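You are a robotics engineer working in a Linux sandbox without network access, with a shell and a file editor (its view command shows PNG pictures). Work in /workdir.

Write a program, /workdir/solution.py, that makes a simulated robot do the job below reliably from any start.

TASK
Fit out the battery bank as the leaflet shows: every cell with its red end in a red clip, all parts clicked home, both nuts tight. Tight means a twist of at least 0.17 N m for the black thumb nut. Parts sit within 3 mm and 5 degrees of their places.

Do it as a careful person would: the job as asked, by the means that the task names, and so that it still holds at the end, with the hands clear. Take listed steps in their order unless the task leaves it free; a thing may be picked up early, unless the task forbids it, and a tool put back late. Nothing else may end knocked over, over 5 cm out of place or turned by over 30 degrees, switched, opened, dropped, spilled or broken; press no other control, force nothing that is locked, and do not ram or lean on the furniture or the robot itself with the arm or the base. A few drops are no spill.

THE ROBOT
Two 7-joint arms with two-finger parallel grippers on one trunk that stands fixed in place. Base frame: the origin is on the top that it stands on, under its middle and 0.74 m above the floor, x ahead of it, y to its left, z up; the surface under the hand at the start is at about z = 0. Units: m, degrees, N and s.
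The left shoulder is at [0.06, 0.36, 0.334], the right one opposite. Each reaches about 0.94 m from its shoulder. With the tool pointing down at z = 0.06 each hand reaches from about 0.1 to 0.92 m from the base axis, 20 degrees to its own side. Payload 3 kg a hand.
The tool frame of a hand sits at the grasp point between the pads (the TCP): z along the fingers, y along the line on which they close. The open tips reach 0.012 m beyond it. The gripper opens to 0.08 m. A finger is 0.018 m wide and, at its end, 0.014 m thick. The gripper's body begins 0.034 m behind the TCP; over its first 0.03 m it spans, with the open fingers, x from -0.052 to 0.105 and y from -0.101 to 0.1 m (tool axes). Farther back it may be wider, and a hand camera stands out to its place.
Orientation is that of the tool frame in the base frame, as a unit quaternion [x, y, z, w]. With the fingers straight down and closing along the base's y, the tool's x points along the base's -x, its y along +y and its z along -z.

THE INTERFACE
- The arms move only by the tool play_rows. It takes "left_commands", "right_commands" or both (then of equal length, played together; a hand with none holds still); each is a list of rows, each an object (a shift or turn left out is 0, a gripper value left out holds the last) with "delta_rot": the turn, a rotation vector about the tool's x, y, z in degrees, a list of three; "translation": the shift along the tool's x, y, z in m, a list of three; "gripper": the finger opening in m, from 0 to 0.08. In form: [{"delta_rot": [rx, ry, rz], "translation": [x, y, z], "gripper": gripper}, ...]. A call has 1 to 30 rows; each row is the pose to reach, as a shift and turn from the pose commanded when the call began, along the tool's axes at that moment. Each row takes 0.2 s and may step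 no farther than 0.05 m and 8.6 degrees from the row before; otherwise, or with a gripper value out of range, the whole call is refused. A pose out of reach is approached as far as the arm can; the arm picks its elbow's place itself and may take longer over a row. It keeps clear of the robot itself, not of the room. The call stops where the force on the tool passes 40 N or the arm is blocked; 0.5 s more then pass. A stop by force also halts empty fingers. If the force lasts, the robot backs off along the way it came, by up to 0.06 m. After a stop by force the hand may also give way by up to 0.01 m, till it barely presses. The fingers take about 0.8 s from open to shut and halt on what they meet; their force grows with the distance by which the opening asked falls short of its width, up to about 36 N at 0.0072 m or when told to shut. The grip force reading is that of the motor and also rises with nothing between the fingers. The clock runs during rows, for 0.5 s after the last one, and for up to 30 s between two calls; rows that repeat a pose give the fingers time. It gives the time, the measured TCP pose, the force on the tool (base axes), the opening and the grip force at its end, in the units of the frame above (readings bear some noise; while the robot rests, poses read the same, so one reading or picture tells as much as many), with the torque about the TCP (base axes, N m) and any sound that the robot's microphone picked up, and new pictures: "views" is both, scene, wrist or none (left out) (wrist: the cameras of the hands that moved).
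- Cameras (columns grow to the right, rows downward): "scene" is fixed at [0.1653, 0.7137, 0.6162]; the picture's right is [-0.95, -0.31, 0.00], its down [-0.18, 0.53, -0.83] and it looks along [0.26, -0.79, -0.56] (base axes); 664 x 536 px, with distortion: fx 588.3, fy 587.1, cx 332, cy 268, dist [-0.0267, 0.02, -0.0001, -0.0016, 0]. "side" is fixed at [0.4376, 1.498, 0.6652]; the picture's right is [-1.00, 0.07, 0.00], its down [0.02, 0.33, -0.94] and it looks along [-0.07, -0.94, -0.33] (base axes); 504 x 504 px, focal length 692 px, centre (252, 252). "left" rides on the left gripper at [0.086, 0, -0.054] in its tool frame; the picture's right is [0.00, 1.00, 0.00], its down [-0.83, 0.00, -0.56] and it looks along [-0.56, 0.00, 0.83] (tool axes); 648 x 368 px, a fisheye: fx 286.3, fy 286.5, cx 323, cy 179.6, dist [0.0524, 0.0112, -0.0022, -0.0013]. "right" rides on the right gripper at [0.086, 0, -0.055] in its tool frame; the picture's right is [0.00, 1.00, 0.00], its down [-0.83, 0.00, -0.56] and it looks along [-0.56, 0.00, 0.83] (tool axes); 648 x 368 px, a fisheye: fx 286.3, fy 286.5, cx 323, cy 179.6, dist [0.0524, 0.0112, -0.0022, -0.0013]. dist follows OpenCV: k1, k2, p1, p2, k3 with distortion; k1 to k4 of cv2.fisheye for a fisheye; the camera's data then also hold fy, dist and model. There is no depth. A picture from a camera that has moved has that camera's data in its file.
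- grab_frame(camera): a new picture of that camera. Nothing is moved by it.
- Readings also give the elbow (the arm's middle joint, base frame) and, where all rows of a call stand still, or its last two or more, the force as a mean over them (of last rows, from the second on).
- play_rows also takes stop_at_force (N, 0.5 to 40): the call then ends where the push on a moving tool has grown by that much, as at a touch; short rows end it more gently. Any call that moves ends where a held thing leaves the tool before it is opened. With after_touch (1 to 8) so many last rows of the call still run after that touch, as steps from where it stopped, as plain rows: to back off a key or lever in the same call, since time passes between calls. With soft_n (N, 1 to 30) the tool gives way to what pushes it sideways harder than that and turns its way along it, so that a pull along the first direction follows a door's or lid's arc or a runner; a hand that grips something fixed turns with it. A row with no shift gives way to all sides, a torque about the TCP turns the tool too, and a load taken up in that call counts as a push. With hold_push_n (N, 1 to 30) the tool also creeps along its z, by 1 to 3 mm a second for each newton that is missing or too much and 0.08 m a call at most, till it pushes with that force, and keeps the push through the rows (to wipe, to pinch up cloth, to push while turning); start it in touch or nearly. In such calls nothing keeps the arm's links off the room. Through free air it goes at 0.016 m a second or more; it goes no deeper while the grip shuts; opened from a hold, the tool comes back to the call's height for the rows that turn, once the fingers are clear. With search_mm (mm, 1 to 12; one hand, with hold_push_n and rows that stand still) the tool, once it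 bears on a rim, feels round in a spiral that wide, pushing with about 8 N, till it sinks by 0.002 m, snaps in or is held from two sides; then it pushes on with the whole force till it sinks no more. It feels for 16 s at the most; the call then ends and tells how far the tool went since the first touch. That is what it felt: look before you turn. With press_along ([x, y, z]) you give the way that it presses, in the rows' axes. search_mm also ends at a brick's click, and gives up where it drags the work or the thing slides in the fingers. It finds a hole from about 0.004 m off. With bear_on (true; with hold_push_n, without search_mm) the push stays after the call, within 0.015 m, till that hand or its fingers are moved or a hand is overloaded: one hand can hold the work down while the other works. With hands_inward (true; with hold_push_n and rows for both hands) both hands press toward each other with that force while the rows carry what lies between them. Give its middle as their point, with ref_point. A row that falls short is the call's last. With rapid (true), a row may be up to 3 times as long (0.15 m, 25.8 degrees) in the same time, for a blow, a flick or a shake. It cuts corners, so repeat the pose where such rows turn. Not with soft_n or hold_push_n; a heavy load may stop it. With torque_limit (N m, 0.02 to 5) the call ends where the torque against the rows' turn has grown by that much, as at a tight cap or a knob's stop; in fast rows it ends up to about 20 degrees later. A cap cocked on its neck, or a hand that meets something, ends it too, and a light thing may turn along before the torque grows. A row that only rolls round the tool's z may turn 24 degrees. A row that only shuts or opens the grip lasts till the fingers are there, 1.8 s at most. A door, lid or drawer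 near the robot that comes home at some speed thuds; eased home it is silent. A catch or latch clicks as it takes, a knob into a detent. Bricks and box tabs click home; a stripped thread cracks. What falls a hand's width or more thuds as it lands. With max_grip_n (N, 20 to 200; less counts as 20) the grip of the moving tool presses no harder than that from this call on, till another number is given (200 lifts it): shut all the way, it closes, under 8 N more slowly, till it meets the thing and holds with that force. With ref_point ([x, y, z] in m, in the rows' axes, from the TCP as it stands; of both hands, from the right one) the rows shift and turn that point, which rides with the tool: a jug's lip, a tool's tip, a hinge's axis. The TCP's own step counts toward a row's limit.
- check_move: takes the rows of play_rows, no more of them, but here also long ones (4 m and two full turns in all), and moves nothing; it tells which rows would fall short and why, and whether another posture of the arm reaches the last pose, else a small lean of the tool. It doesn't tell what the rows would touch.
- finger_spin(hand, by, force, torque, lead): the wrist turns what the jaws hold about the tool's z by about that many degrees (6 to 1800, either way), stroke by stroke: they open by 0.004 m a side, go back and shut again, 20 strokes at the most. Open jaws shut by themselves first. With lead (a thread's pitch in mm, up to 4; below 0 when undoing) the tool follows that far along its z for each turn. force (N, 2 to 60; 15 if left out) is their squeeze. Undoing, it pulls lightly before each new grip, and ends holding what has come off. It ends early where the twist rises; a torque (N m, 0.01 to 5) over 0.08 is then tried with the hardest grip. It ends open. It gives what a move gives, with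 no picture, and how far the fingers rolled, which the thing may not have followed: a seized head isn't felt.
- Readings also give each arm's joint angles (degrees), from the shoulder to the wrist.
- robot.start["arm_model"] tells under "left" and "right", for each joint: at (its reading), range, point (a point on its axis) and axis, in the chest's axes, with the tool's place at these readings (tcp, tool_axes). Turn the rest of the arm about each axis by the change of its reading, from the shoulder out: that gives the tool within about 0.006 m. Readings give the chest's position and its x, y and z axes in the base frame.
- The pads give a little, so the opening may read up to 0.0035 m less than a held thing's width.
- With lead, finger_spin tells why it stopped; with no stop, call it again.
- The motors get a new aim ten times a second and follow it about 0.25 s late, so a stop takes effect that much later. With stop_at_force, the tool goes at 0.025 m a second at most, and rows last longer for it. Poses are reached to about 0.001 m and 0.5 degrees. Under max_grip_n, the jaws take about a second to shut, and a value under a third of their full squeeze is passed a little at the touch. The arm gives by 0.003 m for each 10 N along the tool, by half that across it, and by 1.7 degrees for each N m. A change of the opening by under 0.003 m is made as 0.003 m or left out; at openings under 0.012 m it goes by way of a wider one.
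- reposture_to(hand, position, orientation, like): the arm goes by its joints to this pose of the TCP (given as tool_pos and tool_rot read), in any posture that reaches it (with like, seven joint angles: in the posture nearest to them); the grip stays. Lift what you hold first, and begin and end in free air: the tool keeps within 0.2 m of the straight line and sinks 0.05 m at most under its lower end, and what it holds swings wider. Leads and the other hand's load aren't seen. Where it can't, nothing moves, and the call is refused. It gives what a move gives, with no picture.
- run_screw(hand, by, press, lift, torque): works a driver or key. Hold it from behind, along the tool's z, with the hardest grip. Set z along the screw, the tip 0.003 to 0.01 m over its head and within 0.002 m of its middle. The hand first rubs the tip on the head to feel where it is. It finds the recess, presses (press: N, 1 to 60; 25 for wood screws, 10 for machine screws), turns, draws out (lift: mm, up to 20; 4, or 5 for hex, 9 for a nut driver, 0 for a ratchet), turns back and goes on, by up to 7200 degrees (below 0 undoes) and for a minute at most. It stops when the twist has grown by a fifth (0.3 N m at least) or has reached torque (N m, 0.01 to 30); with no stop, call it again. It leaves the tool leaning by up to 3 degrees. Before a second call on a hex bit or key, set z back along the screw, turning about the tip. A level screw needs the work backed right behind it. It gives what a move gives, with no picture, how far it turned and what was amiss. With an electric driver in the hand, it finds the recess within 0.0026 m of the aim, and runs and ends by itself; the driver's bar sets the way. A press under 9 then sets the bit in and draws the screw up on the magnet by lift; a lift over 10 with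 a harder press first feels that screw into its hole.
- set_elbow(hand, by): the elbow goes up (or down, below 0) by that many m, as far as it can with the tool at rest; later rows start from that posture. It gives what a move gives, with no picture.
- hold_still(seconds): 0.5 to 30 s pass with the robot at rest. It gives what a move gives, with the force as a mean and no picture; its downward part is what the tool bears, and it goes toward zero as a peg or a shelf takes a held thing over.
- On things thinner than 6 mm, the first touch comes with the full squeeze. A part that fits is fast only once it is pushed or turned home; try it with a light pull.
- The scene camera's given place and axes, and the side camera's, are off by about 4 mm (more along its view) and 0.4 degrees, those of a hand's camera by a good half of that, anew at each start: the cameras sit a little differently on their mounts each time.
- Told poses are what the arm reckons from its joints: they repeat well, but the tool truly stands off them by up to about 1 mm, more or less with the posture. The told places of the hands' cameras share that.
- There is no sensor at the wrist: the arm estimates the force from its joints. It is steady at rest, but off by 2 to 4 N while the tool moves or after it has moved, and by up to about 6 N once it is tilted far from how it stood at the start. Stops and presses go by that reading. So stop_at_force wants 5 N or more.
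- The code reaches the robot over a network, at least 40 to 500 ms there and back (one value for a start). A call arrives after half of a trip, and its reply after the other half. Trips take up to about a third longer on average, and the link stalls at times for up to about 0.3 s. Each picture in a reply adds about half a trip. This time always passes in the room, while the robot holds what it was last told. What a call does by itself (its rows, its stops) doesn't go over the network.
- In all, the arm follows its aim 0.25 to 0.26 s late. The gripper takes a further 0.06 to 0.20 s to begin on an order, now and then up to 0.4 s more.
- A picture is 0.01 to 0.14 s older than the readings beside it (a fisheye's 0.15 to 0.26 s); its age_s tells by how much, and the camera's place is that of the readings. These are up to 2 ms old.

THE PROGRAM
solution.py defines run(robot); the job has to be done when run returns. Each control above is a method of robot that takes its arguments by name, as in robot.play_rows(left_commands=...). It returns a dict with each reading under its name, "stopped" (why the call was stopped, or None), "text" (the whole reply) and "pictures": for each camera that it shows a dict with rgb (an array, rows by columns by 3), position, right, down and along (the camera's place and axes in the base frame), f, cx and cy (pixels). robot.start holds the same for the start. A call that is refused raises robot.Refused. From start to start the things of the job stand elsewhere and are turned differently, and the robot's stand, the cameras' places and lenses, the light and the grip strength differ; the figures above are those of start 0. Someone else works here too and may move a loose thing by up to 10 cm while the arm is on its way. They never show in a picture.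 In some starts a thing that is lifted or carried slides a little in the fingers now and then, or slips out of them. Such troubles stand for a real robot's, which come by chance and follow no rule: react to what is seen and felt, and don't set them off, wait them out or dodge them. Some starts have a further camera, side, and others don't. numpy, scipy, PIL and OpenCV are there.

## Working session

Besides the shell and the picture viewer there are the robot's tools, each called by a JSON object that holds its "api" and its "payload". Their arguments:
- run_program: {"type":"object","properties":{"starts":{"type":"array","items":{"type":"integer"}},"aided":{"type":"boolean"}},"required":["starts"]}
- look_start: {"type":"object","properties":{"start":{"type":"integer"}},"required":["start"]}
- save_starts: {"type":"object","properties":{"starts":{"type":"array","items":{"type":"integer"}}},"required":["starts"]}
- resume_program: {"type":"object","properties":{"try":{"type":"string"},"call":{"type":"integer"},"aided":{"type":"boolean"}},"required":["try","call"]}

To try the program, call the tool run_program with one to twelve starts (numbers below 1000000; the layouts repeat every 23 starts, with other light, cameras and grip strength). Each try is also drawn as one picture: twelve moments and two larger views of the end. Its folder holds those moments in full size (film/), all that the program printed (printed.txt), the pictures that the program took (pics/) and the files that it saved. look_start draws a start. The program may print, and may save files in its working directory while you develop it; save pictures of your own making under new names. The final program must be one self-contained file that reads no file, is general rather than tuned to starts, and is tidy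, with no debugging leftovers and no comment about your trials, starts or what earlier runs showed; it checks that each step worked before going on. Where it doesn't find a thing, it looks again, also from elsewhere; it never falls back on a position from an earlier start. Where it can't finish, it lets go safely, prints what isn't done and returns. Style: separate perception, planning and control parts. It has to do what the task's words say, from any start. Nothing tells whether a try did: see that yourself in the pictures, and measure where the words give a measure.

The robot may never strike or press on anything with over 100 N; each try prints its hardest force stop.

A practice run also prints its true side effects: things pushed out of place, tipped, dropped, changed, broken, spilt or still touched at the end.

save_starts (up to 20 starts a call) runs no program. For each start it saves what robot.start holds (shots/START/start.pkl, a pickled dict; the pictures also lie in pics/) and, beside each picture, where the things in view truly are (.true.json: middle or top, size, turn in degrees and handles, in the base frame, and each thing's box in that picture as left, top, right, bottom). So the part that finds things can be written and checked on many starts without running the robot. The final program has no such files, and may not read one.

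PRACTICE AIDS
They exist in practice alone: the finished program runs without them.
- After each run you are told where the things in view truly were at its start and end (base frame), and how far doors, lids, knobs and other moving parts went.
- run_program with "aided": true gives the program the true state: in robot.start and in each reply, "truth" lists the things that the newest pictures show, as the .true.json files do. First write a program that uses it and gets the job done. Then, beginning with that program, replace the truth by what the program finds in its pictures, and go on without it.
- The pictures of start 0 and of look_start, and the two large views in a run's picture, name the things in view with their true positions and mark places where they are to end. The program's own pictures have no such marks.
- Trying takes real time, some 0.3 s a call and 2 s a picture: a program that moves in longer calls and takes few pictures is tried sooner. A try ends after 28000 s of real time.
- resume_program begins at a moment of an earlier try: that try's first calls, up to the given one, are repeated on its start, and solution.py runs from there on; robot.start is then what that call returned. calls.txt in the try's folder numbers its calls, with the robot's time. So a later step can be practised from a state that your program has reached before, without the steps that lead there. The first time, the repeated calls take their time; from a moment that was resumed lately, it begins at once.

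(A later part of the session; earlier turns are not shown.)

```bash
cd /workdir; wc -c src/*.py; cat dev/pb.sh dev/head.py
```

```text
  1632 src/10_geometry.py
  8349 src/20_shapes.py
  7048 src/22_parts.py
  7763 src/30_camera.py
  3624 src/31_colour.py
  8448 src/32_fit.py
  8703 src/34_board.py
 11226 src/36_poses.py
 11538 src/38_bench.py
  6669 src/40_kinematics.py
  8618 src/42_clearance.py
  4209 src/44_routes.py
  3314 src/46_grasps.py
 16225 src/48_plans.py
  7575 src/48_tips.py
  3004 src/49_viewpoints.py
  4529 src/50_control.py
  4101 src/52_crew.py
  5458 src/54_finding.py
  7243 src/56_handling.py
  7377 src/58_fitting.py
   789 src/60_job.py
147442 total
#!/bin/bash
# pb.sh "DO-expression" GO_ON : practice build with tracer
cd /workdir; (cat dev/head.py src/[1-8]*.py; echo; echo "DO=list(${1:-range(18)}); GO_ON=${2:-0}; CAP=${CAP:-2400}"; cat dev/probe.py $3) > solution.py; python -m pyflakes solution.py 2>/dev/null | head; python -c "import solution"
import numpy as np, cv2, itertools, pickle, time
from scipy.ndimage import gaussian_filter1d
from scipy.optimize import least_squares
from scipy.spatial import ConvexHull, KDTree
from scipy.spatial.transform import Rotation
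import functools
import copy
import collections
import contextlib
```

```bash
cd /workdir; cat src/50_control.py src/52_crew.py
```

```text
# ======================================================================================
# Control: one arm
# ======================================================================================

class Trouble(Exception):
    """A step did not go as it should, and may be tried again."""


class Impasse(Exception):
    """A step cannot be done."""


def as_list(values):
    return [float(v) for v in values]


class Arm:
    """One arm with its hand and camera."""

    def __init__(self, robot, hand):
        self.robot, self.hand = robot, hand
        self.model = ArmModel(robot.start, hand)
        self.part = self.hold = None
        self.sounds = ""
        self.read(robot.start)
        self.mount = inv(self.pose) @ View(robot.start["pictures"][hand]).pose

    def read(self, reply, aim=None):
        """Takes in a reply. The arm stands off the pose that it aims at only while it presses on something."""
        hand = self.hand
        self.pose = frame(reply[hand + "_tool_pos"], Rotation.from_quat(reply[hand + "_tool_rot"]).as_matrix())
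        self.joints, self.width = np.array(reply[hand + "_joint angles"]), reply[hand + "_width"]
        self.force, self.stopped = np.array(reply[hand + "_ft_force"]), reply.get("stopped") or ""
        self.sounds += str(reply.get("heard") or "")
        self.aim = aim if aim is not None and not self.stopped and np.linalg.norm(self.force) > 5 else self.pose
        return reply

    @property
    def part_pose(self):
        return self.pose @ inv(self.hold.grasp)

    @property
    def load(self):
        """The boxes of the hand and of what it holds, in the tool frame."""
        return loaded(self.part, self.hold.grasp, self.width) if self.part else hand_boxes(self.width)

    def grips(self, width):
        """Whether the shut fingers are as far apart as a thing of this width keeps them."""
        return -0.004 < self.width - width < 0.002

    def hop(self, joints):
        """Goes to a posture by the joints; tells whether the robot took the order."""
        aim = self.model.tool(joints)
        try:
            self.read(self.robot.reposture_to(hand=self.hand, position=as_list(aim[:3, 3]), like=as_list(joints),
                                              orientation=as_list(Rotation.from_matrix(aim[:3, :3]).as_quat())))
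        except self.robot.Refused:
            return False
        return True

    def play(self, steps, opening=None, **options):
        """Plays rows given as twists from the present aim; tells why they were stopped, if they were."""
        rows = [{"translation": as_list(step[:3]), "delta_rot": as_list(np.degrees(step[3:]))} for step in steps]
        if opening is not None:
            rows[0]["gripper"] = float(opening)
        aim = None if "hold_push_n" in options else self.aim @ twist(steps[-1])
        self.read(self.robot.play_rows(**{self.hand + "_commands": rows}, **options), aim)
        return self.stopped

    def line(self, *legs, **options):
        """Moves the tool along straight legs, each a pose and a speed (m/s); tells why it stopped short, if it did."""
        poses = [self.aim]
        for tool, speed in legs:
            start, step = poses[-1], untwist(inv(poses[-1]) @ tool)
            count = int(max(np.linalg.norm(step[:3]) / (0.2 * speed), np.linalg.norm(step[3:]) / 0.07, 0.05) + 0.95)
            poses += [start @ twist(step * (k + 1) / count) for k in range(count)]
        for first in range(1, len(poses), 30):
            if self.play([untwist(inv(self.aim) @ pose) for pose in poses[first:first + 30]], **options):
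                break
        return self.stopped

    def grip(self, opening):
        self.play([np.zeros(6)], opening)

    def feel_for_hole(self, reach, push):
        """Bears straight down and feels round in a spiral till what the hand holds sinks in."""
        self.play([np.zeros(6)] * 3, hold_push_n=push, search_mm=reach / MM, press_along=as_list(-self.pose[2, :3]))

    def spin(self, degrees, torque, pitch):
        """Turns what the jaws hold along a thread; returns how far the fingers rolled."""
        reply = self.robot.finger_spin(hand=self.hand, by=float(degrees), force=15, torque=torque,
                                       lead=float(np.sign(degrees) * pitch / MM))
        return self.read(reply).get("fingers rolled", 0)

    def look(self):
        view = View(self.robot.grab_frame(camera=self.hand)["pictures"][self.hand], self.hand, self.pose)
        view.pose = view.tool @ self.mount
        return view


# ======================================================================================
# Control: both arms over the bench
# ======================================================================================

class Crew:
    """Moves the two arms, one at a time, clear of each other and of what stands on the bench."""

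    def __init__(self, robot):
        self.arms = {hand: Arm(robot, hand) for hand in HANDS}
        self.models = {hand: arm.model for hand, arm in self.arms.items()}
        self.feet = POLE + [b for model in self.models.values() for b in foot_boxes(model)]
        self.bench = None
        self.random = np.random.default_rng(1)

    def other(self, arm):
        return self.arms[OTHER[arm.hand]]

    def space(self, arm, other_joints=None):
        """The room for free moves; they pass over the height of any loose part, seen or not."""
        other, bench = self.other(arm), self.bench
        boxes = bench.obstacles() + [box_mm(bench.board, *WORK_AREA, (0, TALLEST_PART))] if bench else []
        return Space(arm.model, boxes).beside(other.model, other.joints if other_joints is None else other_joints, other.load)

    def travel(self, arm, goal):
        """Takes an arm through free air to a posture, with as much room as there is."""
        space = self.space(arm)
        for attempt, room in enumerate((0.018, 0.018, 0.011, 0.011, 0.006, 0.006)):
            router = Router(space, arm.load, arm.joints, goal, room, self.random)
            hops = router.route(straight=attempt != 1)
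            if hops and self.hop_along(arm, router, hops):
                return
        raise Trouble(f"the {arm.hand} arm has no way to where it is needed")

    @staticmethod
    def hop_along(arm, router, hops):
        """Tells whether the arm got through all hops. One that the robot refuses is halved, or if short, made by rows."""
        for _ in range(len(hops) + 12):
            if not hops or not router.clear(arm.joints, hops[0]):
                break
            if not arm.hop(hops[0]):
                if effort(arm.joints, hops[0]) > 0.4:
                    hops.insert(0, (arm.joints + hops[0]) / 2)
                    continue
                arm.line((arm.model.tool(hops[0]), 0.08))
            if arm.stopped:
                raise Trouble(f"the {arm.hand} arm was stopped on its way")
            hops.pop(0)
        return not hops

    def park(self, arm):
        if np.abs(arm.joints - READY)[:6].max() > 4:
            self.travel(arm, np.r_[READY[:6], np.clip(arm.joints[6], -45, 45)])

    def look_at(self, target, distance, rise, earlier=(), hands=HANDS):
        """Takes a picture of a spot from a new side, with whichever hand gets there best."""
        for _ in range(3):
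            options = []
            for arm in (self.arms[hand] for hand in hands):
                cost, posture = viewpoint(self.space(arm, READY), arm.mount, arm.load, arm.joints, target, distance, rise,
                                          [view.pose for view in earlier], self.random)
                if posture is not None:
                    options.append((cost + 0.45 * effort(np.r_[self.other(arm).joints[:6], 0], READY), posture, arm))
            if options:
                _, posture, arm = min(options, key=lambda option: option[0])
                with contextlib.suppress(Trouble):
                    self.park(self.other(arm))
                    self.travel(arm, posture)
                    return self.look(arm)
        return None

    def look(self, arm):
        """A picture from where the hand is, with what is known to stand in its way."""
        view = arm.look()
        view.hands = [b for a in self.arms.values()
                      for b in placed(hand_boxes(a.hold.width + 0.005 if a.part else a.width, False), a.pose[None])[0]]
        view.balls = np.concatenate([np.c_[a.model.forward(a.joints)[1][0], ArmModel.RADIUS][ArmModel.LINK < (7 if a is arm else 8)]
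                                     for a in self.arms.values()])
        if self.bench:
            self.bench.furnish(view)
        return view
```

```bash
cd /workdir; cat src/54_finding.py src/56_handling.py src/58_fitting.py src/60_job.py
```

```text
# ======================================================================================
# Control: looking for things
# ======================================================================================

class Finder:
    """Takes the hand cameras to where the bench wants looking at."""

    LOOKOUT = np.array([18.0, -33, 0, 126, 0, 121, 10])
    # Spots round the board (its frame, mm) from over which the whole bench is seen.
    SURVEY = [(-170, 150), (170, 130), (-190, -150), (160, -180), (-120, -440), (170, -440)]

    def __init__(self, crew):
        self.crew = crew

    @property
    def bench(self):
        return self.crew.bench

    def look_at(self, spot, distance, rise, earlier=(), hands=HANDS):
        """A list of one picture of the bench round a spot, or an empty one if no camera gets there."""
        view = self.crew.look_at(np.r_[spot[:2], max(spot[2] + 0.022, 0.045)], distance, rise, earlier, hands)
        return [view] if view else []

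    def take_bearings(self):
        """Finds the board and the leaflet, learns how the cameras sit, and takes stock of the parts."""
        crew, views = self.crew, []
        for arm in crew.arms.values():
            crew.park(arm)
        for swing in (0, 25, -12, 12):
            for arm in crew.arms.values():
                if swing:
                    crew.park(crew.other(arm))
                crew.travel(arm, self.LOOKOUT + swing * np.eye(7)[0])
                views.append(crew.look(arm))
            board = find_board(views)
            if board is not None and self.calibrate_on(board, views):
                break
        else:
            raise Impasse("the board is nowhere to be seen")
        self.bench.spot_leaflet(views)
        for x, y in self.SURVEY:
            views += self.look_at(apply(self.bench.board, (x * MM, y * MM, 0)), 0.27, 78)
        self.bench.spot_leaflet(views)
        for view in views:
            self.bench.take_in(view)
        self.bench.take_stock()

    def calibrate_on(self, board, views):
        """Adds pictures of the board's marks to the views and sets both arms right by them; tells whether that worked."""
        crew = self.crew
        crew.bench, close = Bench(board, crew.feet), []
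        for hand in HANDS:
            own = []
            for distance, rise in ((0.26, 75), (0.17, 62), (0.17, 62), (0.17, 62)):
                own += self.look_at(board[:3, 3], distance, rise, own, (hand,))
            close += own
        board, mounts, counts = calibrate(views + close, board, {hand: arm.mount for hand, arm in crew.arms.items()})
        views += close
        if min(counts.values()) < 12:
            return False
        self.bench.board = board
        for hand, arm in crew.arms.items():
            arm.mount = mounts[hand]
        for view in views:
            view.pose = view.tool @ mounts[view.hand]
        return True

    def inspect(self, thing):
        """Looks at a loose thing from close by till it is plain how it lies; returns it as now known, or None."""
        bench, views, found = self.bench, [], None
        for count in range(1, 6):
            for view in self.look_at(thing.spot, 0.13, 55, views):
                bench.take_in(view)
                views.append(view)
                if count > 1 and not shows(view, found or thing):
                    views, found = [view], None
            if views and count != 2:
                found = bench.identify(thing.kind.colour, (found or thing).spot, views[-3:], True)
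                if not found or (found.lead > 100 and (len(views) >= 3 or (found.flat and not found.kind.pinned))):
                    break
        bench.loose.remove(thing)
        if not found:
            self.look_round(thing.spot)
            return None
        bench.loose = [other for other in bench.loose if other not in bench.clashes(found)] + [found]
        bench.review(found, views[-3:])
        return found

    def look_round(self, spot):
        """Takes stock anew round a spot where things have changed."""
        bench, views = self.bench, []
        bench.forget(spot, 0.13)
        for _ in range(2):
            for view in self.look_at(spot, 0.24, 76, views):
                bench.take_in(view)
                views.append(view)
        bench.take_stock(region=bench.around(spot, 0.16))

    def find(self, kind):
        """A loose part of this kind, seen from close by; of several, the one nearest to the board."""
        bench, sweeps = self.bench, 0
        for _ in range(40):
            likely = [thing for thing in bench.loose
                      if thing.kind is kind or (thing.kind.colour == kind.colour and not thing.inspected)]
            if likely:
                thing = self.inspect(max(likely, key=lambda t: (t.kind is kind, min(t.credence, 0.5),
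                                                                -np.linalg.norm(t.spot - bench.board[:3, 3]))))
                if thing and thing.kind is kind:
                    return thing
                continue
            spot, want = bench.least_known(kind.colour)
            if want < 0.08:
                if sweeps == 2:
                    break
                sweeps += 1
                bench.forget(spot, np.inf)
            for view in self.look_at(spot, 0.24 - 0.03 * sweeps, 76 - 12 * sweeps):
                bench.take_in(view)
            bench.take_stock([kind.colour])
        raise Impasse(f"no {kind.name} is to be found")


# ======================================================================================
# Control: taking, passing on and setting down parts
# ======================================================================================

# Speeds of the tool (m/s): near things, and where it may touch them.
NEAR, CREEP = 0.06, 0.009
# The push (N) that tells of a touch, and the opening below which shut fingers hold nothing.
TOUCH, EMPTY = 7, 0.0006


class Handler:
    """Carries out holds on one kind of part."""

    def __init__(self, crew, kind, place):
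        self.crew, self.bench, self.kind, self.place = crew, crew.bench, kind, place
        self.barred, self.doubted = set(), []

    def planner(self, *without):
        joints = {hand: arm.joints for hand, arm in self.crew.arms.items()}
        return Planner(self.crew.models, self.bench.obstacles(*without), joints, self.kind, self.place, self.barred)

    @contextlib.contextmanager
    def trying(self, hold):
        """A hold that gives trouble is not planned again."""
        try:
            yield self.crew.arms[hold.hand]
        except Trouble:
            self.barred.add(hold.family)
            raise

    def come_to(self, hold, posture, alone=True):
        with self.trying(hold) as arm:
            if alone:
                self.crew.park(self.crew.other(arm))
            if not arm.part and abs(arm.width - hold.opening) > 0.0015:
                arm.grip(hold.opening)
            self.crew.travel(arm, posture)
        return arm

    def last_look(self, arm, thing):
        """Where a thing is as this arm reckons, from just before it; one found again where it was missed is trusted."""
        view = self.crew.look(arm)
        if all(np.linalg.norm(thing.spot - spot) > 0.003 for spot in self.doubted) and not shows(view, thing):
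            self.doubted.append(thing.spot)
            raise Trouble(f"the {thing.kind.name} is no longer where it was")
        return fit_shifted(view, thing.kind.shape, thing.pose, np.array([0.0015, 0.0015, 0.0006]))[0]

    def close_on(self, hold, pose):
        """Goes in round a part at this pose and shuts the fingers; backs out again if that fails."""
        tool = pose @ hold.grasp
        with self.trying(hold) as arm:
            arm.line((moved(tool, hold.way * 0.8), NEAR), (moved(tool, hold.way * 0.1), NEAR), (tool, 2 * CREEP), stop_at_force=TOUCH + 1)
            short = (inv(tool) @ arm.pose)[:3, 3]
            if np.linalg.norm(short) < 0.002:
                arm.grip(0.0)
                if arm.grips(hold.width):
                    arm.part, arm.hold = self.kind, Hold(arm.hand, hold.grasp @ shift(short[0], 0, short[2]), hold.width)
                    return arm
                arm.grip(hold.opening)
            arm.line((moved(tool, hold.way), NEAR))
            raise Trouble(f"the {arm.hand} hand got no hold of the {self.kind.name}")

    def let_go(self, arm, hold):
        """Opens the fingers and backs away by the way of the hold."""
        arm.grip(hold.opening)
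        arm.part = arm.hold = None
        first = hold.way * 0.3 if abs(arm.pose[2, 1]) < 0.1 else -arm.pose[:3, 2] * 0.014
        arm.line((moved(arm.pose, first), NEAR / 2), (moved(arm.pose, hold.way), NEAR))

    def feel_hold(self, arm):
        if not arm.grips(arm.hold.width):
            raise Trouble(f"the {self.kind.name} has slipped out of the {arm.hand} hand")

    def check_hold(self, arm):
        """Looks how the part lies in the hand now; returns the picture."""
        self.feel_hold(arm)
        view = self.crew.look(arm)
        pose, _ = fit_held(self.kind, view, arm.pose, arm.hold.grasp, self.crew.random)
        arm.hold = Hold(arm.hand, inv(pose) @ arm.pose, arm.hold.width)
        return view

    def pick(self, thing, hold):
        arm = self.come_to(hold, hold.path[0])
        pose = self.last_look(arm, thing)
        self.bench.forget(thing.spot, self.kind.radius + 0.015)
        self.close_on(hold, pose)
        self.bench.loose.remove(thing)
        arm.line((moved(arm.pose, hold.way * 0.25), NEAR / 2), (moved(arm.pose, hold.way), NEAR))

    def pass_on(self, giving, taking):
        """Hands the part over, unless it turns out to have slid so far that the holds no longer fit."""
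        giver = self.come_to(giving, giving.path[-1])
        self.check_hold(giver)
        taking = self.planner().taking_anew(giver.hold, taking, giver.part_pose)
        if not taking:
            return
        taker = self.come_to(taking, taking.path[0], alone=False)
        self.feel_hold(giver)
        pose, _ = fit_shifted(self.crew.look(taker), self.kind.shape, giver.part_pose, np.full(3, 0.0012))
        try:
            self.close_on(taking, pose)
        except Trouble:
            self.barred.add(bearing_of(inv(giver.hold.grasp) @ taking.grasp))
            raise
        self.let_go(giver, giving)

    def set_down(self, arm):
        """Lowers what a hand holds till it touches an open part of the bench, and leaves it there."""
        hold = rest_for(self.planner(), arm.hold, self.bench.board, self.crew.random)
        if not hold:
            raise Trouble(f"there is no room to put the {self.kind.name} down")
        self.come_to(hold, hold.path[0])
        arm.line((hold.tool, 2 * CREEP), stop_at_force=TOUCH)
        self.bench.forget(arm.pose[:3, 3], 0.08)
        self.bench.loose.append(Thing(self.kind, arm.part_pose))
        self.let_go(arm, hold)

    def touch(self, thing, hold):
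        """Sets a fingertip on top of a thing."""
        arm = self.come_to(hold, hold.path[0])
        tool = moved(hold.tool, (self.last_look(arm, thing) - thing.pose)[:3, 3])
        with self.trying(hold):
            arm.line((moved(tool, hold.way * 0.5), NEAR), (moved(tool, EZ * 0.005), NEAR / 2), stop_at_force=TOUCH)
            if not arm.stopped:
                arm.line((moved(tool, -EZ * 0.006), CREEP), stop_at_force=TOUCH - 1)
            if "force" not in arm.stopped or np.linalg.norm((arm.pose - tool)[:3, 3]) > 0.006:
                arm.line((moved(tool, hold.way), NEAR))
                raise Trouble(f"the {arm.hand} hand did not come to rest on the {thing.kind.name}")
        return arm

    def drag(self, thing, hold, stroke):
        """Draws a part over the bench under a fingertip, in pieces that each start gently."""
        arm = self.touch(thing, hold)
        start, along, length = arm.pose, unit(stroke), np.linalg.norm(stroke)
        pressed, went = moved(start, -EZ * 0.002), 0.0
        for _ in range(6):
            ramp = [(min(went + way, length), speed) for way, speed in ((0.002, 0.004), (0.008, 0.008), (0.08, 0.02))]
            arm.line((moved(pressed, along * went), CREEP), *[(moved(pressed, along * way), speed) for way, speed in ramp],
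                     stop_at_force=25)
            went = (arm.pose - start)[:3, 3] @ along
            if went > length - 0.004 or (arm.stopped and "force" not in arm.stopped):
                break
        arm.line((moved(start, along * went + EZ * 0.006), NEAR / 2), (moved(start, along * went + hold.way), NEAR))
        self.bench.forget(thing.spot + along * went / 2, abs(went) / 2 + thing.kind.radius + 0.015)
        thing.pose = moved(thing.pose, along * went)


# ======================================================================================
# Control: putting parts in their places
# ======================================================================================

# How far above its place a part first meets its clips, its studs or its socket (m).
LEAD_IN = {CELL: 0.012, COVER: 0.018, NUT: 0.015}
PIN_LENGTH = 0.010
FIRM_PUSH = 24
# How the arm gives (N/m).
STIFFNESS = 2800
# The nuts' thread, the twist that they are given (N m) and the least turn that runs one down (degrees).
PITCH, TIGHT, RUN_DOWN = 0.001, 0.25, 1500


class Fitter(Handler):
    """Sees one step of the leaflet through."""

    def __init__(self, crew, finder, kind, place):
        super().__init__(crew, kind, place)
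        self.finder = finder

    def holder(self):
        return next((arm for arm in self.crew.arms.values() if arm.part), None)

    def fetch(self):
        """Finds the part and picks it up, after carrying or drawing it into the open if need be."""
        for _ in range(6):
            thing = self.finder.find(self.kind)
            planner = self.planner(thing)
            picks = planner.picks(thing.pose)
            holds, _ = planner.plan(picks)
            if holds:
                return self.pick(thing, holds[0])
            if not any(map(planner.reached_seats, HANDS)):
                break
            hold = next(filter(planner.reaches, picks), None)
            drag = not hold and drag_of(planner, thing, self.crew.random)
            if hold:
                self.pick(thing, hold)
                self.set_down(self.holder())
            elif drag:
                self.drag(thing, *drag)
            else:
                break
        self.barred.clear()
        raise Trouble(f"no way was found to bring the {self.kind.name} to its place")

    def deliver(self):
        """Brings the part from the hand that holds it to its place."""
        first = self.holder().hold
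        for _ in range(7):
            holds, meeting = self.planner().plan([self.holder().hold], self.holder().hold is not first)
            if not holds:
                break
            if meeting:
                self.pass_on(*meeting)
            elif self.seat(holds[-1]):
                return
        self.set_down(self.holder())
        raise Trouble(f"the {self.kind.name} could not be brought to its place as it was held")

    def seat(self, hold):
        """Puts the part in its place, unless it turns out to have slid so far that the hold no longer fits."""
        arm = self.come_to(hold, hold.path[0])
        place = hold.tool @ inv(hold.grasp)
        for attempt in range(3):
            view = self.check_hold(arm)
            tool = place @ arm.hold.grasp
            distance, angle = gap(tool, hold.tool)
            if distance > 0.003 or angle > 5:
                return False
            if self.kind in SOCKETS:
                hiding = [b for thing in self.bench.seated + [Thing(self.kind, arm.part_pose)] for b in thing.boxes()]
                tool = moved(tool, socket_shift(view, SOCKETS[self.kind][1], self.place, hiding))
            if self.enter(arm, tool, feel=attempt > 0) and (self.kind is not NUT or self.screw_down(arm)):
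                self.let_go(arm, hold)
                self.confirm(arm)
                return True
            arm.line((moved(arm.pose, EZ * 0.008), NEAR / 2), (moved(tool, hold.way), NEAR))
        raise Trouble(f"the {self.kind.name} did not find its way in")

    def enter(self, arm, tool, feel):
        """Lowers the part into its clips, over its studs or into its socket; tells whether it went home."""
        lead = LEAD_IN.get(self.kind, PIN_LENGTH)
        clicks = self.kind not in (COVER, NUT)

        def height():
            return (arm.pose - tool)[2, 3]

        def press(push):
            arm.line((moved(arm.pose, -EZ * (height() + 0.004 + push / STIFFNESS)), CREEP), stop_at_force=push)
            self.feel_hold(arm)

        arm.sounds = ""
        if arm.line((moved(tool, EZ * 0.034), NEAR), (moved(tool, EZ * (lead + 0.003)), NEAR), stop_at_force=TOUCH + 1):
            return False
        if feel and self.kind is not CELL:
            press(TOUCH - 1)
            arm.feel_for_hole(0.003, 12)
            if not arm.stopped:
                return False
        if not clicks:
            press(TOUCH + 1)
            return height() < (0.002 if self.kind is COVER else lead - 0.004)
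        press(FIRM_PUSH)
        if not arm.sounds and height() < lead - 0.004:
            press(FIRM_PUSH + 8)
        return "snap" in arm.sounds and height() < 0.003

    def screw_down(self, arm):
        """Runs the nut down its stud; tells whether it is tight. One that binds or never seats is taken off again."""
        turned = 0
        for _ in range(4):
            turned += arm.spin(1000, TIGHT, PITCH)
            if "torque asked for" in arm.stopped:
                if turned > RUN_DOWN:
                    return True
                break
        for _ in range(2):
            if arm.width > arm.hold.width + 0.004:
                arm.spin(-min(turned + 360, 1500), 2 * TIGHT, PITCH)
        arm.grip(0.0)
        return False

    def confirm(self, arm):
        """Checks by eye that the part is in its place."""
        views, spot = [self.crew.look(arm)], apply(self.place, self.kind.middle)
        for _ in range(2):
            if not shows_in_place(views[-1], self.kind, self.place):
                views += self.finder.look_at(spot, 0.13, 55, views)
        if not shows_in_place(views[-1], self.kind, self.place):
            thing = self.bench.identify(self.kind.colour, spot, views, True)
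            if not (thing and thing.kind is self.kind and is_in_place(self.kind, thing.pose, self.place)):
                self.finder.look_round(spot)
                raise Trouble(f"the {self.kind.name} is not seen in its place")
        self.bench.add_seated(Thing(self.kind, self.place))

    def recover(self):
        """After trouble: lifts the hands off the work, and looks for what has fallen out of them."""
        for arm in self.crew.arms.values():
            if arm.pose[2, 3] < 0.055:
                arm.line((moved(arm.pose, EZ * 0.03), NEAR / 2), stop_at_force=15)
        arm = self.holder()
        if arm:
            arm.grip(0.0)
            if arm.width < EMPTY:
                arm.part = arm.hold = None
                self.bench.forget(arm.pose[:3, 3], np.inf)
                self.finder.look_round(arm.pose[:3, 3] * [1, 1, 0])

    def see_through(self):
        """Tries till the part is in its place; a part that is held amiss, or gave trouble twice, is picked up anew."""
        mishaps = 0
        for _ in range(10):
            try:
                arm = self.holder()
                if arm and (mishaps > 1 or not arm.grips(arm.hold.width)):
                    self.set_down(arm)
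                if not self.holder():
                    mishaps = 0
                    self.fetch()
                return self.deliver()
            except Trouble as trouble:
                print(f"Trying again: {trouble}.")
                mishaps += 1
                self.recover()
        if self.holder():
            with contextlib.suppress(Trouble):
                self.set_down(self.holder())
        raise Impasse(f"the {self.kind.name} could not be put in its place")


# ======================================================================================
# The job
# ======================================================================================

def run(robot):
    crew = Crew(robot)
    finder = Finder(crew)
    done = 0
    try:
        finder.take_bearings()
        for kind, place in STEPS:
            Fitter(crew, finder, kind, crew.bench.board @ frame(np.array(place) * MM)).see_through()
            done += 1
        print("All parts are in their places and both nuts are tight.")
    except (Trouble, Impasse) as reason:
        print(f"Stopped: {reason}. Not done: " + ", ".join(kind.name for kind, _ in STEPS[done:]) + ".")
    for arm in crew.arms.values():
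        with contextlib.suppress(Trouble):
            crew.park(arm)
```

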